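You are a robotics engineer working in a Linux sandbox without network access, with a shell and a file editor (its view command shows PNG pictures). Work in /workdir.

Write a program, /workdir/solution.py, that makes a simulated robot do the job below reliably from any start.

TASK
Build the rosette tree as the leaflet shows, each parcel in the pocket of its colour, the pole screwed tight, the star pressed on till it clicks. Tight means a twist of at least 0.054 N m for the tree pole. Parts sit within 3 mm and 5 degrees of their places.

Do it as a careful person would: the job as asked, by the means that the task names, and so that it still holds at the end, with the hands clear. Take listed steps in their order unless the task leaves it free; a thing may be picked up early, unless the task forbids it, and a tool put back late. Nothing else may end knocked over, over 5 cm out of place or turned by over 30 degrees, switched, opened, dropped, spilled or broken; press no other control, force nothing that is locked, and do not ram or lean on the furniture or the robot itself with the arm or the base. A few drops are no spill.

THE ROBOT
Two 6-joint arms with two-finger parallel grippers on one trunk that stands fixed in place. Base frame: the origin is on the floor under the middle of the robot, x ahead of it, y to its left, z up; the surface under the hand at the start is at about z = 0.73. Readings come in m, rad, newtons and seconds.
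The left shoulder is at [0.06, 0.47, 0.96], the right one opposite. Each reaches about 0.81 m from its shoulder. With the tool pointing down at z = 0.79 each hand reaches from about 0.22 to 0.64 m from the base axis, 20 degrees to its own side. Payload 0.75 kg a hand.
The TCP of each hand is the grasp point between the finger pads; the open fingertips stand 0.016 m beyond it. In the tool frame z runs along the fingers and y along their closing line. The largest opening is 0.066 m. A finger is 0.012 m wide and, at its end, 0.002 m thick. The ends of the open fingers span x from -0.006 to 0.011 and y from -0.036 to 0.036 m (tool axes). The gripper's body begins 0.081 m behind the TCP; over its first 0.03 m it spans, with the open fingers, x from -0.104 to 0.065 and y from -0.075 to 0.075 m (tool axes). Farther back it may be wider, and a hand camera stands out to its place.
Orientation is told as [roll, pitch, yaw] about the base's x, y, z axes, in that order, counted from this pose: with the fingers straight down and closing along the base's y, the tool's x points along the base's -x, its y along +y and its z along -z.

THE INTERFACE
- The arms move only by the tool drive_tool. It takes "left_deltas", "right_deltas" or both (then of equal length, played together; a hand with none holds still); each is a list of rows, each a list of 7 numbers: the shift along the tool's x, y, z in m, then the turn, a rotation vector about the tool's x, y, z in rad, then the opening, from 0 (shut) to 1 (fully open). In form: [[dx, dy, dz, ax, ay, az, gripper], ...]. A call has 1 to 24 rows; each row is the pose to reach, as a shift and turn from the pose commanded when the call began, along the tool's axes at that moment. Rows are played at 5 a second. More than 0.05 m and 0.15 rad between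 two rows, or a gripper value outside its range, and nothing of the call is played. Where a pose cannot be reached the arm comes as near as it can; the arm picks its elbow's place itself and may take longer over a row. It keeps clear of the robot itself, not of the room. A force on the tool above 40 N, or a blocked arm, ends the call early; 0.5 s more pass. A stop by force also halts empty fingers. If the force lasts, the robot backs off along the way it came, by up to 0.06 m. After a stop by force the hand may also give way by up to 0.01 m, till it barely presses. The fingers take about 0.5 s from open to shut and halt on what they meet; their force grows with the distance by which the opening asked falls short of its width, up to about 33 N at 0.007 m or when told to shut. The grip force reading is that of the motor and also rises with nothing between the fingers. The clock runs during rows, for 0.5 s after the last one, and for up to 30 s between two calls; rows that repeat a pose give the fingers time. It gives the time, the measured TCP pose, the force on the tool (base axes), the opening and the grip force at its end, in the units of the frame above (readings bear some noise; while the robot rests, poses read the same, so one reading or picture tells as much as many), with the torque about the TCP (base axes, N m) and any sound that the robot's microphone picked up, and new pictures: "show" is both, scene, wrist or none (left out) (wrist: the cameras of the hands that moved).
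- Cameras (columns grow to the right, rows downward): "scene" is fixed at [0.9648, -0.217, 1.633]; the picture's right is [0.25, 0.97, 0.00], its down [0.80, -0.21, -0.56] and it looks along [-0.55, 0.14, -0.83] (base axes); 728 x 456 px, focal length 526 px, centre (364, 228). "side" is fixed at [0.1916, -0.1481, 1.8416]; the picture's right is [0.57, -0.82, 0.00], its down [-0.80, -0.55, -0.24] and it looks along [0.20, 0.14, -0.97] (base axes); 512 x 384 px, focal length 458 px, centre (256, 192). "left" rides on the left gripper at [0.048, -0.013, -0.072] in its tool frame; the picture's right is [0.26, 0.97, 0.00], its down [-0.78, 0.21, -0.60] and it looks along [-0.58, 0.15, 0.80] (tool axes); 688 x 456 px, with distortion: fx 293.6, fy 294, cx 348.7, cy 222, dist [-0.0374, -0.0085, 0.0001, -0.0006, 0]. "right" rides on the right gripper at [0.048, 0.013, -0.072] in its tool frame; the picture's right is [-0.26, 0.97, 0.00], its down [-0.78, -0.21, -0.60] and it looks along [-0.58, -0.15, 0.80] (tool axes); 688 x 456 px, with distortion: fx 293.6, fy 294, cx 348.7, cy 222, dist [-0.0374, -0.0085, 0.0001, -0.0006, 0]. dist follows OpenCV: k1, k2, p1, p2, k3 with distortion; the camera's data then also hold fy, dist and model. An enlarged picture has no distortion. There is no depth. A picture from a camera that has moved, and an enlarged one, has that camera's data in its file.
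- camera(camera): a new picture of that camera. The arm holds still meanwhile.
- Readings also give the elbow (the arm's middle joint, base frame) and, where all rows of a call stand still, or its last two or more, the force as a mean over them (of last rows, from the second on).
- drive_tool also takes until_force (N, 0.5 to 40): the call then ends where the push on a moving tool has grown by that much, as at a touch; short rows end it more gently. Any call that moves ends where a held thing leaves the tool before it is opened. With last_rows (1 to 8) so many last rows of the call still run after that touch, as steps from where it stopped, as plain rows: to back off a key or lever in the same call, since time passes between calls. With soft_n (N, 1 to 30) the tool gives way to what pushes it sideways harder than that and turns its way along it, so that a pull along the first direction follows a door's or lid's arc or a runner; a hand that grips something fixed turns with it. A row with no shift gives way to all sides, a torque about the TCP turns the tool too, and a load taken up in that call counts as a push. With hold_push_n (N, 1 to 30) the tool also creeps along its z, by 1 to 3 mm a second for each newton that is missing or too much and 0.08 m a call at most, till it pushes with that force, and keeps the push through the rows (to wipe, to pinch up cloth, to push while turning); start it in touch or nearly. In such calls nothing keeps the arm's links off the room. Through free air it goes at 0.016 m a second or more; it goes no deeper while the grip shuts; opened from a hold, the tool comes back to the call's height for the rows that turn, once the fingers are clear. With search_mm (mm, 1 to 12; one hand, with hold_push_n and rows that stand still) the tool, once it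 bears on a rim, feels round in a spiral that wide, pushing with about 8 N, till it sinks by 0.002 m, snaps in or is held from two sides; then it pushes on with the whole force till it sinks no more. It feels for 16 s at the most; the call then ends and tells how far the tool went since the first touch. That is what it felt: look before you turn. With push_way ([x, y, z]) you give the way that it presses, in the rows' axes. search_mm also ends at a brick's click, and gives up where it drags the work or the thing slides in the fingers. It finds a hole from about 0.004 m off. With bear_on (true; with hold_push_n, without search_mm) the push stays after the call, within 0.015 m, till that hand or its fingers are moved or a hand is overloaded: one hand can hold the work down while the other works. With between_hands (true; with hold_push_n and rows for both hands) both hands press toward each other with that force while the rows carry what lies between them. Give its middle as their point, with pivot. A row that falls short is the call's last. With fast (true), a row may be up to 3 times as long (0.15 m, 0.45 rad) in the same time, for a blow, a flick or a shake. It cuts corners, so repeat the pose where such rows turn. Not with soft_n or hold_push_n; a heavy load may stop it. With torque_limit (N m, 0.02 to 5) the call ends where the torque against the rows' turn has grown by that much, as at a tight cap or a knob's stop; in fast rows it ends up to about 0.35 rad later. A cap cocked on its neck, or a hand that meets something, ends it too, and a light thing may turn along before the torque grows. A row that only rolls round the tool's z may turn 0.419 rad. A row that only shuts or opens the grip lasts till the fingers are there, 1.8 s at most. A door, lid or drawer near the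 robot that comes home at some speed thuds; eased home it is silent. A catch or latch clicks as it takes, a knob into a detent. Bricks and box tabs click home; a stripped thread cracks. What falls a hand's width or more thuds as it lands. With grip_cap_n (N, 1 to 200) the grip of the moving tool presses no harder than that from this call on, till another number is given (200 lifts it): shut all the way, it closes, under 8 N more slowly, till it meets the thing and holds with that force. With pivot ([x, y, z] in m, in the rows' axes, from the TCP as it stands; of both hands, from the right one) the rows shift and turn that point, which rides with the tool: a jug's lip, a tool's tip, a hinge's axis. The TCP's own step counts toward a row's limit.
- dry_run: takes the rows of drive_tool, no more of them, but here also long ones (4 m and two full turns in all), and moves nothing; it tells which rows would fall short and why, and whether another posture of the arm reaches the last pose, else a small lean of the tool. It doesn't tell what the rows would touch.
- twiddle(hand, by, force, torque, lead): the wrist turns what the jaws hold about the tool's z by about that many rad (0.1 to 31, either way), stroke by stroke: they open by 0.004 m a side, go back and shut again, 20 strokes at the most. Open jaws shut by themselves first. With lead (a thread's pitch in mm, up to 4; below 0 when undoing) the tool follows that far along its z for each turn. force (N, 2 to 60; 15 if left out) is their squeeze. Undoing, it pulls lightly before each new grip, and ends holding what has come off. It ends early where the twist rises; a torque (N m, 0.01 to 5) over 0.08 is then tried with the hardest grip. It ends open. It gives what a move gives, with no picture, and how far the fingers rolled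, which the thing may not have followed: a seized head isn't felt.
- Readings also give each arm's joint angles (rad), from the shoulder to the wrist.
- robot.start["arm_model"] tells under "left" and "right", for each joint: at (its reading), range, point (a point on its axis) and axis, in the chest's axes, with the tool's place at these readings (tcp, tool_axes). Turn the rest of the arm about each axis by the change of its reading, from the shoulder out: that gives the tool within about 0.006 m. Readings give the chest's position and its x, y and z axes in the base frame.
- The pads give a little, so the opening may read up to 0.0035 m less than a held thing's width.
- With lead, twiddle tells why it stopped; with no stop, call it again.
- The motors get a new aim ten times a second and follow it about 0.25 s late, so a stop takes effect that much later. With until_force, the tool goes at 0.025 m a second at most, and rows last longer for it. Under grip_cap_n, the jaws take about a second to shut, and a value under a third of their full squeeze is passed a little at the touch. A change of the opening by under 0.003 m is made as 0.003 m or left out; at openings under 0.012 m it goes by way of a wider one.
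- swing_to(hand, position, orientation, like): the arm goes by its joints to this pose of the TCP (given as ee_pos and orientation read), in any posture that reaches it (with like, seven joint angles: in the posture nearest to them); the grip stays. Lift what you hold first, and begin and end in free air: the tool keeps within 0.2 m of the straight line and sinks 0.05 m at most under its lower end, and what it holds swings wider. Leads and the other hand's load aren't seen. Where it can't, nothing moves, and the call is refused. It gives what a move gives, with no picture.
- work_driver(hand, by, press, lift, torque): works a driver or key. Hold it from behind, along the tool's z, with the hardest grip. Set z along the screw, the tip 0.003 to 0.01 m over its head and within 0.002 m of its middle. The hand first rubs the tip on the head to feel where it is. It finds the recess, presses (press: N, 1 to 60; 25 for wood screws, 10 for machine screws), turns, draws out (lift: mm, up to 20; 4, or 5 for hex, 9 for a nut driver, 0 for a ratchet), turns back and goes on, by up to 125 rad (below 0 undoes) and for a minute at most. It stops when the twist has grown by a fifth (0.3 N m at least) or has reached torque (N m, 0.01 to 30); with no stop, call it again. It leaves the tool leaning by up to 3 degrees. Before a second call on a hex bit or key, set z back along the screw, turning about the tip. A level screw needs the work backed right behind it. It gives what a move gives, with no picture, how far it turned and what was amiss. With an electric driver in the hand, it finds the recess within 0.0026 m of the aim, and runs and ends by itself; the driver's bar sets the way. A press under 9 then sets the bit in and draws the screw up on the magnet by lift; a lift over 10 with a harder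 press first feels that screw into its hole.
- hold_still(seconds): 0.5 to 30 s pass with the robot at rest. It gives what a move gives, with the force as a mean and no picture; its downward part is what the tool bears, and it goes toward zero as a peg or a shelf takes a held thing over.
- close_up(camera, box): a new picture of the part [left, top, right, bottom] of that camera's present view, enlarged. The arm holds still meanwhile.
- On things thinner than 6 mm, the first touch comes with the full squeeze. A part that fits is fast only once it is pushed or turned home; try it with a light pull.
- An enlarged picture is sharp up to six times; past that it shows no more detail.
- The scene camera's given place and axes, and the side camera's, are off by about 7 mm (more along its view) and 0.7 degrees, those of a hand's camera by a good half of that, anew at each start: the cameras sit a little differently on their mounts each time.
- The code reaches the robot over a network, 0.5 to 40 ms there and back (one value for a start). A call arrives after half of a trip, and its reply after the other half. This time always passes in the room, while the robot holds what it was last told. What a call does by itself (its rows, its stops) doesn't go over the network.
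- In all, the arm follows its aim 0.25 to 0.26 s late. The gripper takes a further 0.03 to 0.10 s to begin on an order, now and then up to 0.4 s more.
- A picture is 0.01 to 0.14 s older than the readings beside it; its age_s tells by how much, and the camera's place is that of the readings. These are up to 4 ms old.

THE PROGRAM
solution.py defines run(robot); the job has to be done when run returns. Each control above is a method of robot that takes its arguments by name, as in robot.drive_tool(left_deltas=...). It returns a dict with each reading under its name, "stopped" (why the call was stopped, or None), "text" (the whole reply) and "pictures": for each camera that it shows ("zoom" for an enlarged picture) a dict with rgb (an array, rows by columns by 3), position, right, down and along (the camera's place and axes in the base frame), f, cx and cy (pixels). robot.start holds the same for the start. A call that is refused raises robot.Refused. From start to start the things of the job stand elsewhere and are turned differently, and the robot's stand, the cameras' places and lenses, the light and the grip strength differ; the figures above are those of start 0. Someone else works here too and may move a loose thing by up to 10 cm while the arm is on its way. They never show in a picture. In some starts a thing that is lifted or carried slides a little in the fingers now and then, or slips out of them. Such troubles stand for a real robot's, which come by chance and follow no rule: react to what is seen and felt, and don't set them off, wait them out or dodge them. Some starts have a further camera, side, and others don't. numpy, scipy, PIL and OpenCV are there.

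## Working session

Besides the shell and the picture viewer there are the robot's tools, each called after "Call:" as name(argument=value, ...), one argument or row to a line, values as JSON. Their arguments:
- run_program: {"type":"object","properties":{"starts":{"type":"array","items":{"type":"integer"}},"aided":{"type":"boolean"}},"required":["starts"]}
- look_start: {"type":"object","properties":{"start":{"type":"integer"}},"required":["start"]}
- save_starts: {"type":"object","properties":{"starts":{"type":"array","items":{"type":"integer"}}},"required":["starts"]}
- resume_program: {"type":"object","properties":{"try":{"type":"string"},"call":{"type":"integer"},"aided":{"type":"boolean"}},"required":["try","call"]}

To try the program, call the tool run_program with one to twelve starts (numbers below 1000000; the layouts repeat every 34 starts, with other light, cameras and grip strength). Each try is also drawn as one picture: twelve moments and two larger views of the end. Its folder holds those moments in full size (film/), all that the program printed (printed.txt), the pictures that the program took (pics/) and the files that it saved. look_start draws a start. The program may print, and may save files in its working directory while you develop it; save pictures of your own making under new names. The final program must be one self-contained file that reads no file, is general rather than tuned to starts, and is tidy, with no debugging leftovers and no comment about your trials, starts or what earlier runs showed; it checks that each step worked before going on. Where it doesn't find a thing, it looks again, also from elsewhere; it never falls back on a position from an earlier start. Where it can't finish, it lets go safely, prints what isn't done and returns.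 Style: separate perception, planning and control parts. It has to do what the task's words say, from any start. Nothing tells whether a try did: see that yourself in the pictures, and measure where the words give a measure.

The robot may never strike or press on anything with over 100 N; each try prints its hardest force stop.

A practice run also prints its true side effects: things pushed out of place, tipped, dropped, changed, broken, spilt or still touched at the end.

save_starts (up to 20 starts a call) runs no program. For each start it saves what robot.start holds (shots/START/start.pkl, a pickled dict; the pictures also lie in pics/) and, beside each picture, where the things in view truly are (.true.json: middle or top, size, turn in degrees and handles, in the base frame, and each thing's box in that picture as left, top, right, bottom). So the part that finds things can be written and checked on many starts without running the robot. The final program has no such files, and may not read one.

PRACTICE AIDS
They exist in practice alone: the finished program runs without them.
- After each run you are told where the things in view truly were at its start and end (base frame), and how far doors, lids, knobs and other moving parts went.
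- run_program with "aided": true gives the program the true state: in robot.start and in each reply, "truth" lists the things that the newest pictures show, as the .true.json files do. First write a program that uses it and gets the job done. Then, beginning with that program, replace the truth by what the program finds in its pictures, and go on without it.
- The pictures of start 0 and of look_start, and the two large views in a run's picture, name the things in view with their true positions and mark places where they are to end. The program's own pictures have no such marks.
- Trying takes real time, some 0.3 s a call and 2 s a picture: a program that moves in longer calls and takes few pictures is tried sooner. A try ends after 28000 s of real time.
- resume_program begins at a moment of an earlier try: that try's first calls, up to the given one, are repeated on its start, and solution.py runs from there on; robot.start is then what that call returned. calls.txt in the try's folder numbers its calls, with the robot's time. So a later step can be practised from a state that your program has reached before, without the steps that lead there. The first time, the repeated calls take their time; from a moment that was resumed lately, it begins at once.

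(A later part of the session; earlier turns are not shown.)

```bash
cd /workdir && cat src/20_control.py src/30_views.py
```

```text
# =============================================================================================
# Control
# =============================================================================================

class Trouble(Exception):
    """A step did not go as planned."""


class Missing(Trouble):
    """A part is not where it was believed to be."""


class Askew(Trouble):
    """A part does not sit in the hand as it was believed to."""


class Resisted(Trouble):
    """A turn has met the torque at which it was to end."""


class Arm:
    """Moves one arm to true poses, making up for its encoder offsets, sag and friction.

    `motor` holds the joint angles as the motors read them, `q` the true ones. `part` is what the
    hand holds and `hold` that part's pose in the tool's frame.
    """

    ROW_SHIFT, ROW_TURN, ROW_JOINT = 0.04, 0.13, 0.2
    AT_REST = np.array([3, 3, 3, 8, 8, 8]) * 1e-4
    STIFFNESS = np.array([58, 300, 380, 60, 60, 20])

    def __init__(self, robot, side):
        self.robot, self.side = robot, side
        self.links = Linkage(robot.start["arm_model"][side], robot.start["chest position"])
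        self.offsets, self.lens_error = np.zeros(6), Pose()
        self.learned_lag = {1: np.zeros(6), -1: np.zeros(6)}
        self.opening, self.sounds = FULL_OPENING, []
        self.part = self.hold = None
        self.note(robot.start)
        self.aim, self.aim_joints = self.links.forward(self.motor), self.motor.copy()
        self.lens = View(robot.start["pictures"][side], side)
        self.mount = self.aim.inverse() @ self.lens.read
        self.body = hand_body(side)
        self.body_points = self.body.cloud(0.012)

    # ----- readings

    def note(self, reply):
        """Takes over the readings of a reply; the fine TCP reading refines the coarse joints."""
        def read(name):
            return reply[f"{self.side}_{name}"]
        coarse = self.links.from_readings(read("joint angles"))
        model = self.links.forward(coarse)
        axes = Rotation.from_euler("xyz", read("orientation")).as_matrix() @ TOOL_DOWN
        miss = np.r_[read("ee_pos") - model.p, rot_log(axes @ model.R.T)]
        weights = 1 / np.array([1e-4] * 3 + [1.2e-3] * 3)
        J = self.links.jacobian(coarse) * weights[:, None]
        self.motor = coarse + np.linalg.solve(J.T @ J + np.eye(6) / 7e-4 ** 2, J.T @ (miss * weights))
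        self.width, self.force = read("grip_width"), np.array(read("force"))
        self.sounds += [line for line in reply["text"].splitlines() if line.startswith("heard")]
        self.reply, self.rested = reply, False

    @property
    def q(self):
        return self.motor + self.offsets

    @property
    def pose(self):
        return self.links.forward(self.q)

    @property
    def hand(self):
        """The fingers and the hand's body, each with its pose."""
        return [(fingers(self.width), self.pose), (self.body, self.pose)]

    def lag(self, q, way):
        """How far each joint stands from its command while it turns in the direction `way`."""
        _, _, tool, axes = self.links.chain(q)
        upper, fore = math.sin(q[1] + 0.2), math.sin(q[1] + q[2])
        _, hand, _, roll, pitch, _ = axes @ np.cross(UP, tool.R[:, 2])
        rising = np.array([-3.2, -3.3 + 8 * upper + 1.1 * fore + 3.5 * hand, -4.5 + 4.2 * fore + 1.7 * hand,
                           -3.5 + 4.9 * roll - 1.1 * abs(roll), -4.5 + 4.9 * pitch - 1.1 * abs(pitch), -4.5])
        falling = np.array([2.4, 5.6 + 28.8 * upper + 21.5 * fore + 4.9 * hand, 14 * fore - 1.9 * hand,
                            4.5 + 4.9 * roll + 1.1 * abs(roll), 2.8 + 4.9 * pitch + 1.1 * abs(pitch), 3.0])
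        return ((rising / 1000 + self.learned_lag[1]) * (1 + way)
                + (falling / 1000 + self.learned_lag[-1]) * (1 - way)) / 2

    # ----- moves

    def play(self, commands, **options):
        """Plays motor commands, one a row, in as few calls as the row limits allow."""
        rows, last = [], self.aim
        for command in commands:
            pose = self.links.forward(command)
            shift, turn = last.gap(pose)
            parts = int(max(shift / 0.049, turn / 0.147)) + 1
            rows += [last.towards(pose, k / parts) for k in range(1, parts)] + [pose]
            last = pose
        for first in range(0, len(rows), 24):
            batch, back = rows[first:first + 24], self.aim.inverse()
            deltas = [[*step.p, *rot_log(step.R), self.opening / FULL_OPENING] for step in (back @ row for row in batch)]
            self.note(self.robot.drive_tool(**{f"{self.side}_deltas": np.array(deltas).tolist()}, **options))
            self.aim = batch[-1]
            if self.interrupted():
                gaps = [np.abs(command - self.aim_joints).max() for command in commands]
                return self.play(commands[np.argmin(gaps):], **options)
        self.aim_joints = np.array(commands[-1])

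    def aim_at(self, q):
        """Goes by the joints to true angles, after which the command is known exactly; False if refused."""
        command = q - self.offsets - self.lag(q, np.clip((q - self.q) / 0.01, -1, 1))
        pose = self.links.forward(command)
        angles = Rotation.from_matrix(pose.R @ TOOL_DOWN).as_euler("xyz")
        try:
            self.note(self.robot.swing_to(hand=self.side, position=pose.p.tolist(), orientation=angles.tolist(),
                                          like=self.links.to_readings(command)))
        except self.robot.Refused:
            return False
        self.aim, self.aim_joints = pose, command
        return True

    def interrupted(self):
        """Whether the last move ended early on a false alarm; a real cause is raised."""
        stop = self.reply["stopped"] or "out of reach" * ("out of reach" in self.reply["text"])
        if stop and (not self.aim_at(self.q) or self.reply["stopped"]):
            self.aim, self.aim_joints = self.links.forward(self.motor), self.motor
        if self.part and self.width < 0.004:
            part, self.part = self.part, None
            raise Missing(f"the {part.name} is not in the hand")
        if stop and "left the tool" not in stop:
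            raise (Resisted if "torque grew" in stop else Trouble)(f"the {self.side} arm did not get there: {stop}")
        return bool(stop)

    def swing(self, q):
        """Goes by the joints to true angles, in shorter legs where the long one is refused."""
        if not self.aim_at(q):
            if np.abs(q - self.q).max() < 0.1:
                raise Trouble(f"the {self.side} arm cannot swing there")
            self.swing((self.q + q) / 2)
            self.swing(q)
        elif self.interrupted():
            self.swing(q)

    def follow(self, path, pace=1.0, rest=1, **options):
        """Goes through true joint waypoints, leading each joint by its friction."""
        points = [self.q]
        for target in path:
            start = points[-1]
            probes = [self.links.forward(start + (target - start) * k / 4) for k in range(5)]
            shift, turn = 4 * np.max([a.gap(b) for a, b in zip(probes, probes[1:])], axis=0)
            size = max(shift / self.ROW_SHIFT, turn / self.ROW_TURN, np.abs(target - start).max() / self.ROW_JOINT)
            count = int(size / pace) + 1
            points += [start + (target - start) * k / count for k in range(1, count + 1)]
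        commands = [q - self.offsets - self.lag(q, np.clip((q - before) / self.AT_REST / 2, -1, 1))
                    for before, q in zip(points, points[1:])]
        self.play(commands + commands[-1:] * rest, **options)

    def through(self, poses, **options):
        path = [self.q]
        for pose in poses:
            path.append(self.links.inverse(pose, path[-1]))
            if path[-1] is None:
                raise Trouble(f"a pose is out of the {self.side} arm's reach")
        self.follow(path[1:], **options)

    def line(self, goal, **options):
        """Goes straight to a pose."""
        start = self.pose
        shift, turn = start.gap(goal)
        count = int(max(shift / 0.02, turn / 0.1)) + 1
        self.through([start.towards(goal, k / count) for k in range(1, count + 1)], **options)

    def nudge(self, goal, point=np.zeros(3), free=True):
        """One short step to a pose near by; gives by how much a point of the tool's frame misses.

        In free air it also learns the joints' lag.
        """
        now, scale = self.pose, np.array([1, 1, 1, 0.06, 0.06, 0.06])
        miss = np.r_[goal.apply(point) - now.apply(point), rot_log(goal.R @ now.R.T)]
        J = self.links.jacobian(self.q)
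        J[:3] += np.cross(J[3:].T, now.R @ point).T
        J *= scale[:, None]
        step = np.linalg.solve(J.T @ J + 0.012 ** 2 * np.eye(6), J.T @ (miss * scale))
        way = np.sign(step) * (np.abs(step) > self.AT_REST)
        target = self.motor + step * np.abs(way)
        self.play([target - self.lag(self.q, way)] * 2)
        for sense, learned in self.learned_lag.items():
            learned[:3] += (0.5 * free * np.clip(self.motor - target, -0.008, 0.008) * (way == sense))[:3]
        return self.pose.apply(point) - goal.apply(point)

    def home_in(self, goal, point=np.zeros(3), lead=0.003 * UP, tolerance=0.0006):
        """Comes to a pose in shrinking steps from one side, until it is there within the tolerance."""
        for share in (1, 0.4, 0, 0, 0, 0, 0):
            miss = self.nudge(goal.shifted(share * lead), point)
            if not share and np.linalg.norm(miss * [1, 1, 0.6]) < tolerance:
                break

    def press(self, rest, force):
        """Bears down with a force from the motor angles at which it rests on something."""
        J = self.links.jacobian(self.q)
        way = -np.sign(J[2]) * (np.abs(J[2]) > 0.02)
        self.play([rest - self.lag(self.q, way) - force * J[2] / self.STIFFNESS] * 2)

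    def relax(self):
        """Takes the strain out of the joints, so that they do not creep."""
        self.play([self.motor - self.lag(self.q, 0)])
        self.rested = True

    def grip(self, opening, rows=3, **options):
        """Sets the fingers' opening, in metres, and waits for them."""
        self.opening = opening
        self.play([self.aim_joints] * rows, **options)

    # ----- the hand's camera

    def true_camera(self, view):
        """Where the camera truly was when it took a picture."""
        mount = self.links.forward(view.motor).inverse() @ view.read
        return self.links.forward(view.motor + self.offsets) @ self.lens_error @ mount

    def camera_at(self, tool):
        """The hand's camera as it stands, or would stand, with the tool at a pose."""
        self.lens.pose = tool @ self.lens_error @ self.mount
        return self.lens

    def look(self, point=None, radius=None):
        """Takes a picture at rest, enlarged to a radius round a point if those are given."""
        if not self.rested:
            self.relax()
        if point is None:
            reply = self.robot.camera(camera=self.side)
        else:
            lens = self.camera_at(self.pose)
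            size = np.array(lens.size)
            zoom = np.clip(size[1] / 2 / lens.K[0, 0] * np.linalg.norm(point - lens.pose.p) / radius, 1, 6)
            corner = np.clip(lens.project(point) - size / zoom / 2, 0, size - size / zoom)
            reply = self.robot.close_up(camera=self.side, box=np.r_[corner, corner + size / zoom].astype(int).tolist())
        view = View(reply["pictures"][self.side if point is None else "zoom"], self.side)
        view.motor, view.tool, view.width = self.motor, self.pose, self.width
        view.pose = self.true_camera(view)
        view.screens = [(fingers(self.width), view.tool)]
        return view
# =============================================================================================
# Perception: pictures and self-calibration
# =============================================================================================

class View:
    """A picture with its camera; `read` is the camera's pose as told, `pose` the true one."""

    def __init__(self, picture, side):
        self.side = side
        self.rgb = np.ascontiguousarray(picture["rgb"])
        f = picture["f"]
        self.K = np.array([[f, 0, picture["cx"]], [0, picture.get("fy", f), picture["cy"]], [0, 0, 1.0]])
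        self.dist = np.array(picture.get("dist", np.zeros(5)), float)
        axes = np.array([picture["right"], picture["down"], picture["along"]]).T
        self.read = self.pose = Pose(Rotation.from_matrix(axes).as_matrix(), picture["position"])
        self.size = self.rgb.shape[1::-1]
        self.screens = []

    def move(self, change):
        """Corrects the camera's pose; what screens it rides along."""
        self.pose, self.screens = change @ self.pose, [(solid, change @ pose) for solid, pose in self.screens]

    def blurred(self, sigma):
        return self.blurred_to(max(-1, round(2 * math.log2(sigma))))

    @functools.lru_cache(8)
    def blurred_to(self, half_octaves):
        return cv2.GaussianBlur(self.rgb.astype(np.float32), (0, 0), 2 ** (half_octaves / 2))

    def project(self, points):
        """Pixels of world points; those behind or far beside the camera land outside."""
        local = (np.asarray(points) - self.pose.p) @ self.pose.R
        xy = local[..., :2] / np.maximum(local[..., 2:], 1e-4)
        r2 = np.minimum((xy ** 2).sum(-1, keepdims=True), 3.0)
        xy = xy * (1 + r2 * (self.dist[0] + r2 * self.dist[1]))
        return xy * [self.K[0, 0], self.K[1, 1]] + self.K[:2, 2]

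    def normalised(self, pixels):
        pixels = np.asarray(pixels, float).reshape(-1, 1, 2)
        return cv2.undistortPointsIter(pixels, self.K, self.dist, None, None, (3, 20, 1e-9))[:, 0]

    def rays(self, pixels):
        xy = self.normalised(pixels)
        return unit(np.c_[xy, np.ones(len(xy))]) @ self.pose.R.T

    def onto_level(self, pixels, height):
        rays = self.rays(pixels)
        return self.pose.p + rays * ((height - self.pose.p[2]) / rays[:, 2:])

    def inside(self, pixels, border=0):
        return ((pixels >= border) & (pixels <= np.array(self.size) - 1 - border)).all(-1)


def find_features(view, sift):
    """SIFT features away from the black fingers: normalised places and descriptors."""
    grey = cv2.cvtColor(view.rgb, cv2.COLOR_RGB2GRAY)
    bright = np.percentile(grey, 80)
    dark = (cv2.GaussianBlur(view.rgb.max(2), (0, 0), 1.5) < 0.33 * bright).astype(np.uint8)
    dark = cv2.dilate(cv2.morphologyEx(dark, cv2.MORPH_OPEN, np.ones((15, 15))), np.ones((17, 17)))
    keys, descriptors = sift.detectAndCompute(cv2.convertScaleAbs(grey, alpha=140 / bright), 1 - dark)
    return view.normalised([k.pt for k in keys]), np.sqrt(descriptors / descriptors.sum(1, keepdims=True))


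def match_features(first, second):
    """Index pairs of features that look alike and agree on one relative pose."""
    distance = np.sqrt(np.maximum(2 - 2 * first[1] @ second[1].T, 0))
    best, nearest = distance.argmin(1), np.partition(distance, 1, axis=1)
    mutual = distance.argmin(0)[best] == np.arange(len(best))
    a = np.flatnonzero((nearest[:, 0] < 0.78 * nearest[:, 1]) & mutual)
    if len(a) < 16:
        return []
    _, agree = cv2.findEssentialMat(first[0][a], second[0][best[a]], np.eye(3), cv2.USAC_FAST, 0.99, 0.003, 300)
    if agree is None or agree.sum() < 12:
        return []
    a = a[agree.ravel() > 0]
    return zip(a, best[a])


def find_tracks(views):
    """Features seen in three views or more, as arrays: view index, track index, normalised place."""
    sift = cv2.SIFT_create(1000, contrastThreshold=0.02, enable_precise_upscale=True)
    features = [find_features(view, sift) for view in views]
    track_of = {}
    for i, j in itertools.combinations(range(len(views)), 2):
        for a, b in match_features(features[i], features[j]):
            one, other = track_of.setdefault((i, a), {i: a}), track_of.setdefault((j, b), {j: b})
            if not one.keys() & other.keys():
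                one.update(other)
                track_of.update(dict.fromkeys(other.items(), one))
    tracks = [t for t in {id(t): t for t in track_of.values()}.values() if len(t) >= 3]
    seen = [(i, k, features[i][0][a]) for k, track in enumerate(tracks) for i, a in track.items()]
    return tuple(np.array(column) for column in zip(*seen))


def sum_by(index, values):
    total = np.zeros((index.max() + 1,) + values.shape[1:])
    np.add.at(total, index, values)
    return total


def calibrate(arms, views):
    """Finds each arm's encoder offsets and its camera's mounting error by bundle adjustment.

    Gives the features' places in the world.
    """
    view_of, track_of, seen = find_tracks(views)
    prior = np.tile([0.03, 0.02, 0.02, 0.06, 0.06, 0.06] + [0.004] * 3 + [0.007] * 2, len(arms))

    def cameras(x):
        for arm, error in zip(arms.values(), x.reshape(len(arms), -1)):
            arm.offsets, arm.lens_error = error[:6].copy(), Pose(rot_exp([*error[9:], 0]), error[6:9])
        poses = [arms[v.side].true_camera(v) for v in views]
        return np.array([c.p for c in poses]), np.array([c.R for c in poses])

    x = np.zeros(len(prior))
    P, R = cameras(x)
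    rays = unit(np.einsum("nij,nj->ni", R[view_of], np.c_[seen, np.ones(len(seen))]))
    across = np.eye(3) - rays[:, :, None] * rays[:, None, :]
    points = np.linalg.solve(sum_by(track_of, across + 1e-3 * np.eye(3)),
                             sum_by(track_of, across @ P[view_of][..., None] + 1e-3 * (P[view_of] + 0.4 * rays)[..., None]))[..., 0]
    f = views[0].K[0, 0]
    for step in range(14):
        P, R = cameras(x)
        moves = [cameras(x + 1e-6 * e) for e in np.eye(len(x))]
        by_error = np.stack([np.c_[p - P, rot_log(r @ R.transpose(0, 2, 1))] for p, r in moves], -1) / 1e-6
        offset = points[track_of] - P[view_of]
        local = np.einsum("nji,nj->ni", R[view_of], offset)
        depth = np.maximum(local[:, 2:], 0.03)
        miss = (local[:, :2] / depth - seen) * f
        slope = np.concatenate([np.tile(np.eye(2), (len(miss), 1, 1)), -(local[:, :2] / depth)[..., None]], 2)
        J_point = f / depth[..., None] * slope @ R[view_of].transpose(0, 2, 1)
        J_error = np.concatenate([-J_point, np.cross(J_point, offset[:, None])], 2) @ by_error[view_of]
        size = np.linalg.norm(miss, axis=1)
        weight = ((local[:, 2] > 0.03) / (1 + (size / max(0.6, 16 * 0.6 ** step)) ** 2) / 0.25)[:, None, None]
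        to_error, to_point = (weight * J_error).transpose(0, 2, 1), (weight * J_point).transpose(0, 2, 1)
        inverse = np.linalg.inv(sum_by(track_of, to_point @ J_point) + 100 * np.eye(3))
        coupling, pull = sum_by(track_of, to_error @ J_point), sum_by(track_of, to_point @ miss[..., None])
        reduced = coupling @ inverse
        H = (to_error @ J_error).sum(0) + np.diag(prior ** -2) - (reduced @ coupling.transpose(0, 2, 1)).sum(0)
        g = (to_error @ miss[..., None]).sum(0)[:, 0] + x / prior ** 2 - (reduced @ pull).sum(0)[:, 0]
        change = -np.linalg.solve(H, g)
        points -= (inverse @ (pull + (change @ coupling)[..., None]))[..., 0]
        x += change
    for view, p, r in zip(views, *cameras(x)):
        view.pose, view.tool = Pose(r, p), arms[view.side].links.forward(view.motor + arms[view.side].offsets)
    return points[sum_by(track_of, 1.0 * (size < 1)) >= 3]
```

```bash
cd /workdir && cat src/35_fit.py src/42_parts.py
```

```text
# =============================================================================================
# Perception: fitting a shape's edges to pictures
# =============================================================================================

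def sample(image, pixels):
    pixels = pixels.astype(np.float32)
    return cv2.remap(image, pixels[..., 0], pixels[..., 1], cv2.INTER_LINEAR, borderMode=cv2.BORDER_REPLICATE)


def in_sight(view, points, screens, border=4):
    """Which points are in a picture and not behind any of the screens, each a solid with its pose."""
    seen = view.inside(view.project(points), border)
    for screen, place in screens:
        back = place.inverse()
        seen &= ~screen.hides(back.apply(points), back.apply(view.pose.p))
    return seen


class Edges:
    """A solid's outline in one view: pixels, their normals, and how they follow a change of pose."""

    def __init__(self, solid, pose, view, spacing, screens):
        eye = view.pose.p
        points, along = solid.outline(pose.inverse().apply(eye), spacing)
        points, along = pose.apply(points), along @ pose.R.T
        seen = in_sight(view, points, screens)
        points, along, self.pixels = points[seen], along[seen], view.project(points[seen])
        slope = (view.project(points[:, None] + 1e-5 * np.eye(3)) - self.pixels[:, None]) / 1e-5
        self.by_pose = np.concatenate([slope, np.cross((points - pose.p)[:, :, None], slope, axis=1)], 1)
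        tangent = np.einsum("ni,nij->nj", along, slope)
        self.normals = unit(tangent[:, ::-1] * [1, -1] + 1e-9)
        self.scale = view.K[0, 0] / np.linalg.norm(points - eye, axis=1)
        self.weights = np.minimum(np.linalg.norm(tangent, axis=1) / self.scale, 1)
        self.view = view

    def profiles(self, reach, count=15):
        """The strength of the picture's edges at offsets, in pixels, across the outline."""
        step = max(0.5, reach * np.median(self.scale) / count)
        image = self.view.blurred(0.8 * step)
        offsets = np.arange(-count - 1, count + 2) * step
        colours = sample(image, self.pixels[:, None] + offsets[:, None] * self.normals[:, None])
        change = colours[:, 2:] - colours[:, :-2]
        change = np.linalg.norm(change + 1.5 * (change - change.mean(2, keepdims=True)), axis=2)
        return offsets[1:-1], change, colours.mean(2)[:, 1:-1] + 25

    def find(self, reach):
        """For each point the offset of the likeliest edge, and its weight."""
        offsets, change, brightness = self.profiles(reach)
        strength = change / brightness
        strength = strength / (strength + 0.25)
        peak = (change[:, 1:-1] >= change[:, :-2]) & (change[:, 1:-1] > change[:, 2:])
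        score = (strength ** 2 * np.exp(-2 * (offsets / offsets[-1]) ** 2))[:, 1:-1] * peak
        rows, best = np.arange(len(score)), score.argmax(1) + 1
        a, b, c = (change[rows, best + k] for k in (-1, 0, 1))
        fine = np.clip(0.5 * (c - a) / np.maximum(2 * b - a - c, 1e-6), -0.5, 0.5)
        return offsets[best] + fine * (offsets[1] - offsets[0]), strength[rows, best] * peak.any(1)

    def evidence(self, changes, grain):
        """How well the outline lies on edges after each of many small changes of pose."""
        step = max(1.0, grain * np.median(self.scale))
        image = self.view.blurred(0.7 * step)
        pixels = self.pixels + np.einsum("ki,nij->knj", changes, self.by_pose)
        one, other = (sample(image, pixels + side * step * self.normals) for side in (-1, 1))
        change = one - other
        change = np.linalg.norm(change + 1.5 * (change - change.mean(2, keepdims=True)), axis=2)
        strength = change / ((one + other).mean(2) / 2 + 25)
        return (strength / (strength + 0.5) * self.view.inside(pixels)) @ self.weights


class Fit:
    """A solid's pose as found in some views; `support` is the share of its outline that is there."""

    LEAST_OUTLINE = 0.03

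    def __init__(self, solid, views, pose, spread, spacing=0.001, screens=()):
        """`spread` is how far the pose may be from the guess: shifts and turns in base axes, or their covariance."""
        self.solid, self.views, self.spread, self.spacing = solid, views, spread, spacing
        self.guess = self.pose = pose
        self.prior = np.diag(np.array(spread, float) ** -2) if np.ndim(spread) == 1 else np.linalg.inv(spread)
        self.screens = [[*screens, *view.screens] for view in views]
        self.support = self.score = 0.0

    def edges(self):
        found = [Edges(self.solid, self.pose, v, self.spacing, s) for v, s in zip(self.views, self.screens)]
        return [edges for edges in found if len(edges.pixels)]

    def move(self, change):
        self.pose = Pose(rot_exp(change[3:]) @ self.pose.R, self.pose.p + change[:3])

    def search(self, radius, grain, axes=np.eye(3)[:2]):
        """Tries all shifts within a radius along two axes."""
        steps = np.arange(-int(radius / grain), int(radius / grain) + 1) * grain
        shifts = np.array([s for s in itertools.product(steps, steps) if math.hypot(*s) <= radius]) @ axes
        changes, edges = np.c_[shifts, 0 * shifts], self.edges()
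        if edges:
            scores = sum(e.evidence(changes, grain) for e in edges) / max(
                sum(e.weights.sum() for e in edges), self.LEAST_OUTLINE / self.spacing)
            self.move(changes[scores.argmax()])
            self.score, self.guess = scores.max(), self.pose
        return self

    def refine(self, reaches=(0.002, 0.0012, 0.0007, 0.0005)):
        for reach in reaches:
            edges = self.edges()
            if not edges:
                break
            found = [e.find(reach) for e in edges]
            scale = np.concatenate([e.scale for e in edges])
            miss = np.concatenate([offsets for offsets, _ in found]) / scale
            strength = np.concatenate([strength for _, strength in found])
            share = np.concatenate([e.weights for e in edges])
            J = np.concatenate([np.einsum("nij,nj->ni", e.by_pose, e.normals) for e in edges]) / scale[:, None]
            drift = np.r_[self.pose.p - self.guess.p, rot_log(self.pose.R @ self.guess.R.T)]
            change, noise = np.zeros(6), np.hypot(0.0002, 1 / scale)
            for width in (0.6, 0.4, 0.3, 0.25):
                left = miss - J @ change
                weight = share * strength / noise ** 2 / (1 + (left / np.maximum(width * reach, 0.5 / scale)) ** 2) ** 2
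                self.information = J.T @ (weight[:, None] * J) + self.prior
                change = np.linalg.solve(self.information, J.T @ (weight * miss) - self.prior @ drift)
            self.move(change)
            there = (np.abs(miss - J @ change) < noise) & (strength > 0.25)
            self.support = there @ share / max(share.sum(), self.LEAST_OUTLINE / self.spacing)
        return self


def best_fit(solid, views, guesses, reach, screens=()):
    """The best supported fit of a solid that starts from one of several poses with their spreads."""
    fits = [Fit(solid, views, pose, spread, 0.002, screens).search(reach, 0.002) for pose, spread in guesses]
    fits = sorted(fits, key=lambda fit: -fit.score)[:4 + len(fits) // 12]
    return max((fit.refine((0.003, 0.002, 0.0012, 0.0008)) for fit in fits), key=lambda fit: fit.support)


def clearly_better(fit, rival, margin):
    return rival if rival.support > fit.support + margin else fit
# =============================================================================================
# The parts and where they are believed to be
# =============================================================================================

def block(half_x, half_y, low, high, corner=0):
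    """A box with rounded upright edges, from millimetres: its middle, half sizes and corner radius."""
    return Pose(None, [0, 0, (low + high) / 2000]), np.array([half_x, half_y, (high - low) / 2]) / 1000, corner / 1000


def drum(radius, low, high):
    return block(radius, radius, low, high, radius)


def turned_rests(rotation, height, period):
    return [(rot_z(a) @ rotation, height) for a in np.arange(0, period - 0.01, np.pi / 12)]


class Grasp:
    """The tool's pose in a part's frame, with a point between the pads on the part's axis.

    Lengths are given in millimetres. The closing fingers turn a `skew` away, which leaves the grasp
    `firm`. A grasp that is not `exact` only serves to shift a part.
    """

    def __init__(self, cost, width, lean, pad, height, turn=Pose(), skew=0, exact=True):
        R = tool_axes(0, lean)
        self.pose = Pose(rot_z(skew)) @ turn @ Pose(R, (UP * height - R @ [pad[0], 1, pad[1]]) / 1000)
        self.cost, self.width, self.lean = cost + 5 * abs(skew), width * (1 + 0.7 * abs(skew)) / 1000, lean
        self.firm = Grasp(cost, width, lean, pad, height) if skew else self
        self.exact = exact and not skew


LEAN_COSTS = {0.92: 0, 0.78: 0, 0.65: 0.3, 1.05: 0.5, 1.25: 1, 1.5: 1, 0.5: 0.5, 0.3: 0.5, 0.1: 0.7,
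              -0.15: 1, -0.45: 2, -0.7: 3, -0.85: 3}


def tip_grasps(depth):
    return [Grasp(cost, 22, lean, (3.5 + 3 * math.sin(lean), 12.3), -depth) for lean, cost in LEAN_COSTS.items()]


class Part:
    """A loose part, with the pose in which it is believed to be and how far that may be off.

    middle:   the point on its axis that is seen as its middle from above
    rests:    its usual ways to lie on a level surface, each a rotation and the height of the middle
    falls:    its further ways to lie after a fall
    wobble:   how far it may tilt from those
    turns:    in how many ways round its axis it looks the same
    blocks:   the room that it takes
    height:   by how much it makes the tree grow
    tip:      the point that meets its seat, or the pole, first
    squeeze:  the grip that it bears, in newtons
    sight:    the radius round the fingertips that a close picture of it takes in
    gripped:  its shape between the fingers, as that hand's camera can measure it
    shown:    the same for the other hand's camera
    shows_tilt: whether the holding hand's camera can tell how it has tipped between the fingers
    sure:     the share of its outline that a close picture has to show
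    tippings: the angles by which it may have tipped over its foot's edge
    """

    wobble, turns, size, sight, shows_tilt, sure, falls, tippings = 0.004, 24, "", 0.02, True, 0.52, [], [0.3]

    def __init__(self, colour):
        self.colour, self.name = colour, f"{self.size} {colour} {self.kind}".strip()
        self.gripped = self.shown = self.solid
        self.pose, self.spread, self.placed = None, None, False

    @property
    def centre(self):
        return self.pose.apply([0, 0, self.middle])

    @property
    def tip(self):
        return -self.height * UP

    def blocks_at(self, pose):
        return [(pose, shape) for shape in self.blocks]

    def alike(self, pose):
        return [pose @ Pose(rot_z(2 * np.pi * k / self.turns)) for k in range(self.turns)]

    def tipped(self, pose):
        return [pose @ Pose().turned(rot_exp(angle * np.cross(UP, way)), self.tip + self.radius * way)
                for angle in self.tippings for way in map(level, np.arange(8) * np.pi / 4)]


class Parcel(Part):
    kind, solid, blocks, turns, sure = "parcel", PARCEL, [block(13, 13, -24, 0)], 4, 0.62
    radius, middle, height, squeeze, sight = 0.013, -0.012, 0.024, 8, 0.028
    rests, falls = turned_rests(np.eye(3), 0.012, np.pi / 2), turned_rests(rot_y(np.pi / 2), 0.013, 2 * np.pi)
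    grasps = [Grasp(cost + more, 26, lean, (4, pad), -depth, skew=skew)
              for lean, cost in {0.35: 0, 0.6: 0.3, 0.1: 0.5, 0.8: 1, 0.95: 1.5, 1.2: 2, -0.25: 1.5, -0.55: 3}.items()
              for pad, depth, more in [(10, 6, 0), (10, 2, 1), (17, 9, 3)] for skew in (0, -0.15, 0.15, -0.3, 0.3, -0.5, 0.5)]
    grasps += [Grasp(7, 37, lean, (4, 10), -6, Pose(rot_z(np.pi / 4))) for lean in (0.35, 0.6, 0.7, 0.8, 0.95, 1.2)]


class Pole(Part):
    kind, solid, blocks, wobble, shows_tilt = "pole", POLE, [drum(5, -236.5, 0)], 0.04, False
    radius, middle, height, squeeze, sight = 0.005, -0.22, POLE_LENGTH, 15, 0.13
    rests, tip, tippings = [(np.eye(3), 0.017)], -(POLE_LENGTH + STUD_LENGTH) * UP, [0.04, 0.08]
    grasps = [Grasp(cost + more, 14, lean, (3.5, 6), -depth)
              for lean, cost in [(1.4, 0), (1.2, 1)] for depth, more in [(105, 0), (60, 1)]]


class Trunk(Part):
    kind, solid, blocks = "trunk", TRUNK, [drum(13, -50, 0)]
    radius, middle, height, squeeze, sight = 0.013, -0.025, 0.05, 14, 0.045
    rests, falls = [(np.eye(3), 0.025)], turned_rests(rot_y(np.pi / 2), 0.013, 2 * np.pi)
    grasps = [Grasp(cost, 26, lean, (3.5, 8), -10) for lean, cost in LEAN_COSTS.items()]


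class Bead(Part):
    kind, solid, blocks = "bead", BEAD, [drum(11, -10, 0)]
    radius, middle, height, squeeze = 0.010, -0.005, 0.01, 18
    rests, grasps = [(np.eye(3), 0.005)], tip_grasps(4.5)


class Rosette(Part):
    kind, middle, height, squeeze, sure, shows_tilt = "rosette", -0.017, 0.015, 1, 0.38, False
    grasps = tip_grasps(5.8)

    def __init__(self, rank):
        radius, foot = 68 - 7.2 * rank, 24 - 0.6 * rank
        self.size = ["giant", "huge", "large", "medium", "small", "little", "tiny"][rank]
        self.solid, self.blocks = rosette_solid(radius, foot), [drum(11, -15, 0), drum(radius, -foot, -11)]
        self.radius, self.rests = radius / 1000, [(np.eye(3), foot / 1000 + self.middle)]
        super().__init__(["green", "cream"][rank % 2])
        self.gripped, self.shown = rosette_solid(radius, foot, 0.9), rosette_solid(radius, foot, 0.9, "card")


class Star(Part):
    kind, solid, turns, wobble, tip = "star", STAR, 2, 0.1, np.zeros(3)
    blocks = [drum(10, 0, 16), block(4, 15, 6, 28), block(4, 8, 28, 52)]
    radius, middle, height, squeeze, sight = 0.013, 0.008, 0.0135, 14, 0.042
    rests, falls = turned_rests(rot_y(np.pi / 2 + 0.14), 0.0108, 2 * np.pi), turned_rests(np.eye(3), 0.008, np.pi)
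    grasps = [Grasp(cost + more + abs(spin), 29, lean, (3, 9), height,
                    Pose().turned(rot_exp([spin, 0, 0]), UP * 0.027), exact=not spin)
              for lean, cost in {1.4: 0, 1.57: 0.3, 1.15: 1, -1.4: 1, -1.57: 1.3, -1.15: 2}.items()
              for height, more in [(14, 0), (19, 0.5)] for spin in (0, 0.8 * np.pi, -0.8 * np.pi)]


class Scene:
    """The workplace: the mat's corners, the leaflet, base, cup and small posts, and the parts in order.

    `refuted` lists the places at which a close look did not find a part.
    """

    def __init__(self):
        self.mat = self.leaflet = self.base = self.cup = None
        self.posts, self.refuted, self.pole = [], [], Pole("wooden")
        self.parts = [Parcel(colour) for colour in ("blue", "red") * 2] + [self.pole, Trunk("brown")]
        for rank in range(7):
            self.parts += [Rosette(rank), Bead("red") if rank < 6 else Star("gold")]

    @property
    def mat_top(self):
        return self.base.p[2] - BASE_HEIGHT

    def loose(self):
        return [part for part in self.parts if not part.placed]

    def due(self):
        """The loose parts that are like the one to be placed next."""
        wanted = self.parts[len(self.parts) - len(self.loose())]
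        return [part for part in self.loose() if part.name == wanted.name]

    def move_base(self, pose):
        """Corrects the base's pose, and with it those of all that has been put on it."""
        for part in self.parts:
            if part.placed:
                part.pose = pose @ self.base.inverse() @ part.pose
        self.base = pose

    def beyond_mat(self, point):
        """How far a point lies outside the mat, and the way out across the nearest edge."""
        outside = np.r_[self.mat[0] - point[:2], point[:2] - self.mat[1]]
        return outside.max(), level([np.pi, -np.pi / 2, 0, np.pi / 2][outside.argmax()])

    def resting_poses(self, part, xy, rests):
        """The poses in which a part can rest at a place, flat or leaning on the mat's edge, with their spreads."""
        (beyond, out), step, slack = self.beyond_mat(xy), MAT - TABLE, 0.004
        floor = BASE_HEIGHT * (np.abs(self.base.inverse().apply([*xy, MAT])[:2]).max() < 0.06)
        tilts = np.linspace(1.0, math.asin(min(0.8, step / (2 * part.radius))), 100)
        for rotation, height in rests:
            ways = [(floor, 0.0)] * int(beyond < slack) + [(-step, 0.0)] * int(beyond > part.radius - slack)
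            overhangs = step / np.tan(tilts) - part.radius * np.cos(tilts) + height * np.sin(tilts)
            if -slack < beyond < overhangs[-1] + slack:
                leaning = np.interp(beyond + slack * np.array([-1, 0, 1]), np.maximum.accumulate(overhangs), tilts)
                ways += [(part.radius * math.sin(tilt) - step, tilt) for tilt in leaning]
            for foot, tilt in ways:
                R, wobble = rot_exp(np.cross(UP, out) * tilt) @ rotation, part.wobble + tilt ** 2 / 2
                yield (Pose(R, np.r_[xy, self.mat_top + foot + height * math.cos(tilt)] - R[:, 2] * part.middle),
                       [0.006, 0.006, 0.003, wobble, wobble, 0.3])

    def rival_poses(self, part):
        """Other poses, with their spreads, that a part may have about its believed place."""
        spread = np.maximum(part.spread, [0.003] * 3 + [0.06] * 3)
        rivals = [(pose, spread) for pose in [part.pose, *part.tipped(part.pose)]]
        rivals += self.resting_poses(part, part.centre[:2], part.rests + part.falls)
        return [(pose.shifted(rise * UP), spread) for pose, spread in rivals for rise in (0, -0.005, 0.005)]

    def seat(self, part):
        """The pose in which a part that is due belongs. The far pockets are filled first, while the way is free."""
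        if part.kind == "parcel":
            pockets = [self.base @ Pose(None, floor + UP * part.height) for colour, floor in POCKETS if colour == part.colour]
            filled = sum(other.placed for other in self.parts if other.name == part.name)
            return sorted(pockets, key=lambda pocket: -pocket.p[0])[filled]
        grown = sum(other.height for other in self.parts[self.parts.index(self.pole) + 1:] if other.placed)
        height = {"pole": POLE_LENGTH, "star": POLE_LENGTH - part.height}.get(part.kind, grown + part.height)
        return self.base @ Pose(None, UP * height)

    def screens(self):
        """The tall things that hide others."""
        return [(LEAFLET, self.leaflet)] + [(part.solid, part.pose) for part in self.parts if part.placed]

    def others(self, but):
        """All the parts that may hide one of them."""
        return [(part.solid, part.pose) for part in self.parts if part.pose and part is not but]

    def ground(self):
        """The table, the mat and the deck on which the robot's arms stand, as blocks with their frames."""
        half = (self.mat[1] - self.mat[0]) * 500
        return [(Pose(None, [0.6, 0, self.mat_top + TABLE - MAT]), block(1000, 1500, -200, 0)),
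                (Pose(None, np.r_[self.mat.mean(0), self.mat_top]), block(*half, -200, 0)),
                (Pose(None, [-0.11, 0, 0.845]), block(300, 1000, -300, 0))]

    def tree(self):
        """The base in its fence and what has been put on it."""
        return [(self.base, block(*size)) for size in [(60, 60, -30, 0), (70, 28, -30, -10), (28, 70, -30, -10)]] + [
            shape for part in self.parts if part.placed for shape in part.blocks_at(part.pose)]

    def things(self, but=None):
        """All else that stands on the table."""
        fixed = [(self.leaflet @ Pose(None, [0.05, 0, 0]), block(50, 218, 0, 335))]
        fixed += [(post, drum(4, -20, 0)) for post in self.posts] + [(self.cup, drum(15, -32, 0))] * bool(self.cup)
        return fixed + [shape for part in self.loose() if part.pose and part is not but for shape in part.blocks_at(part.pose)]
```

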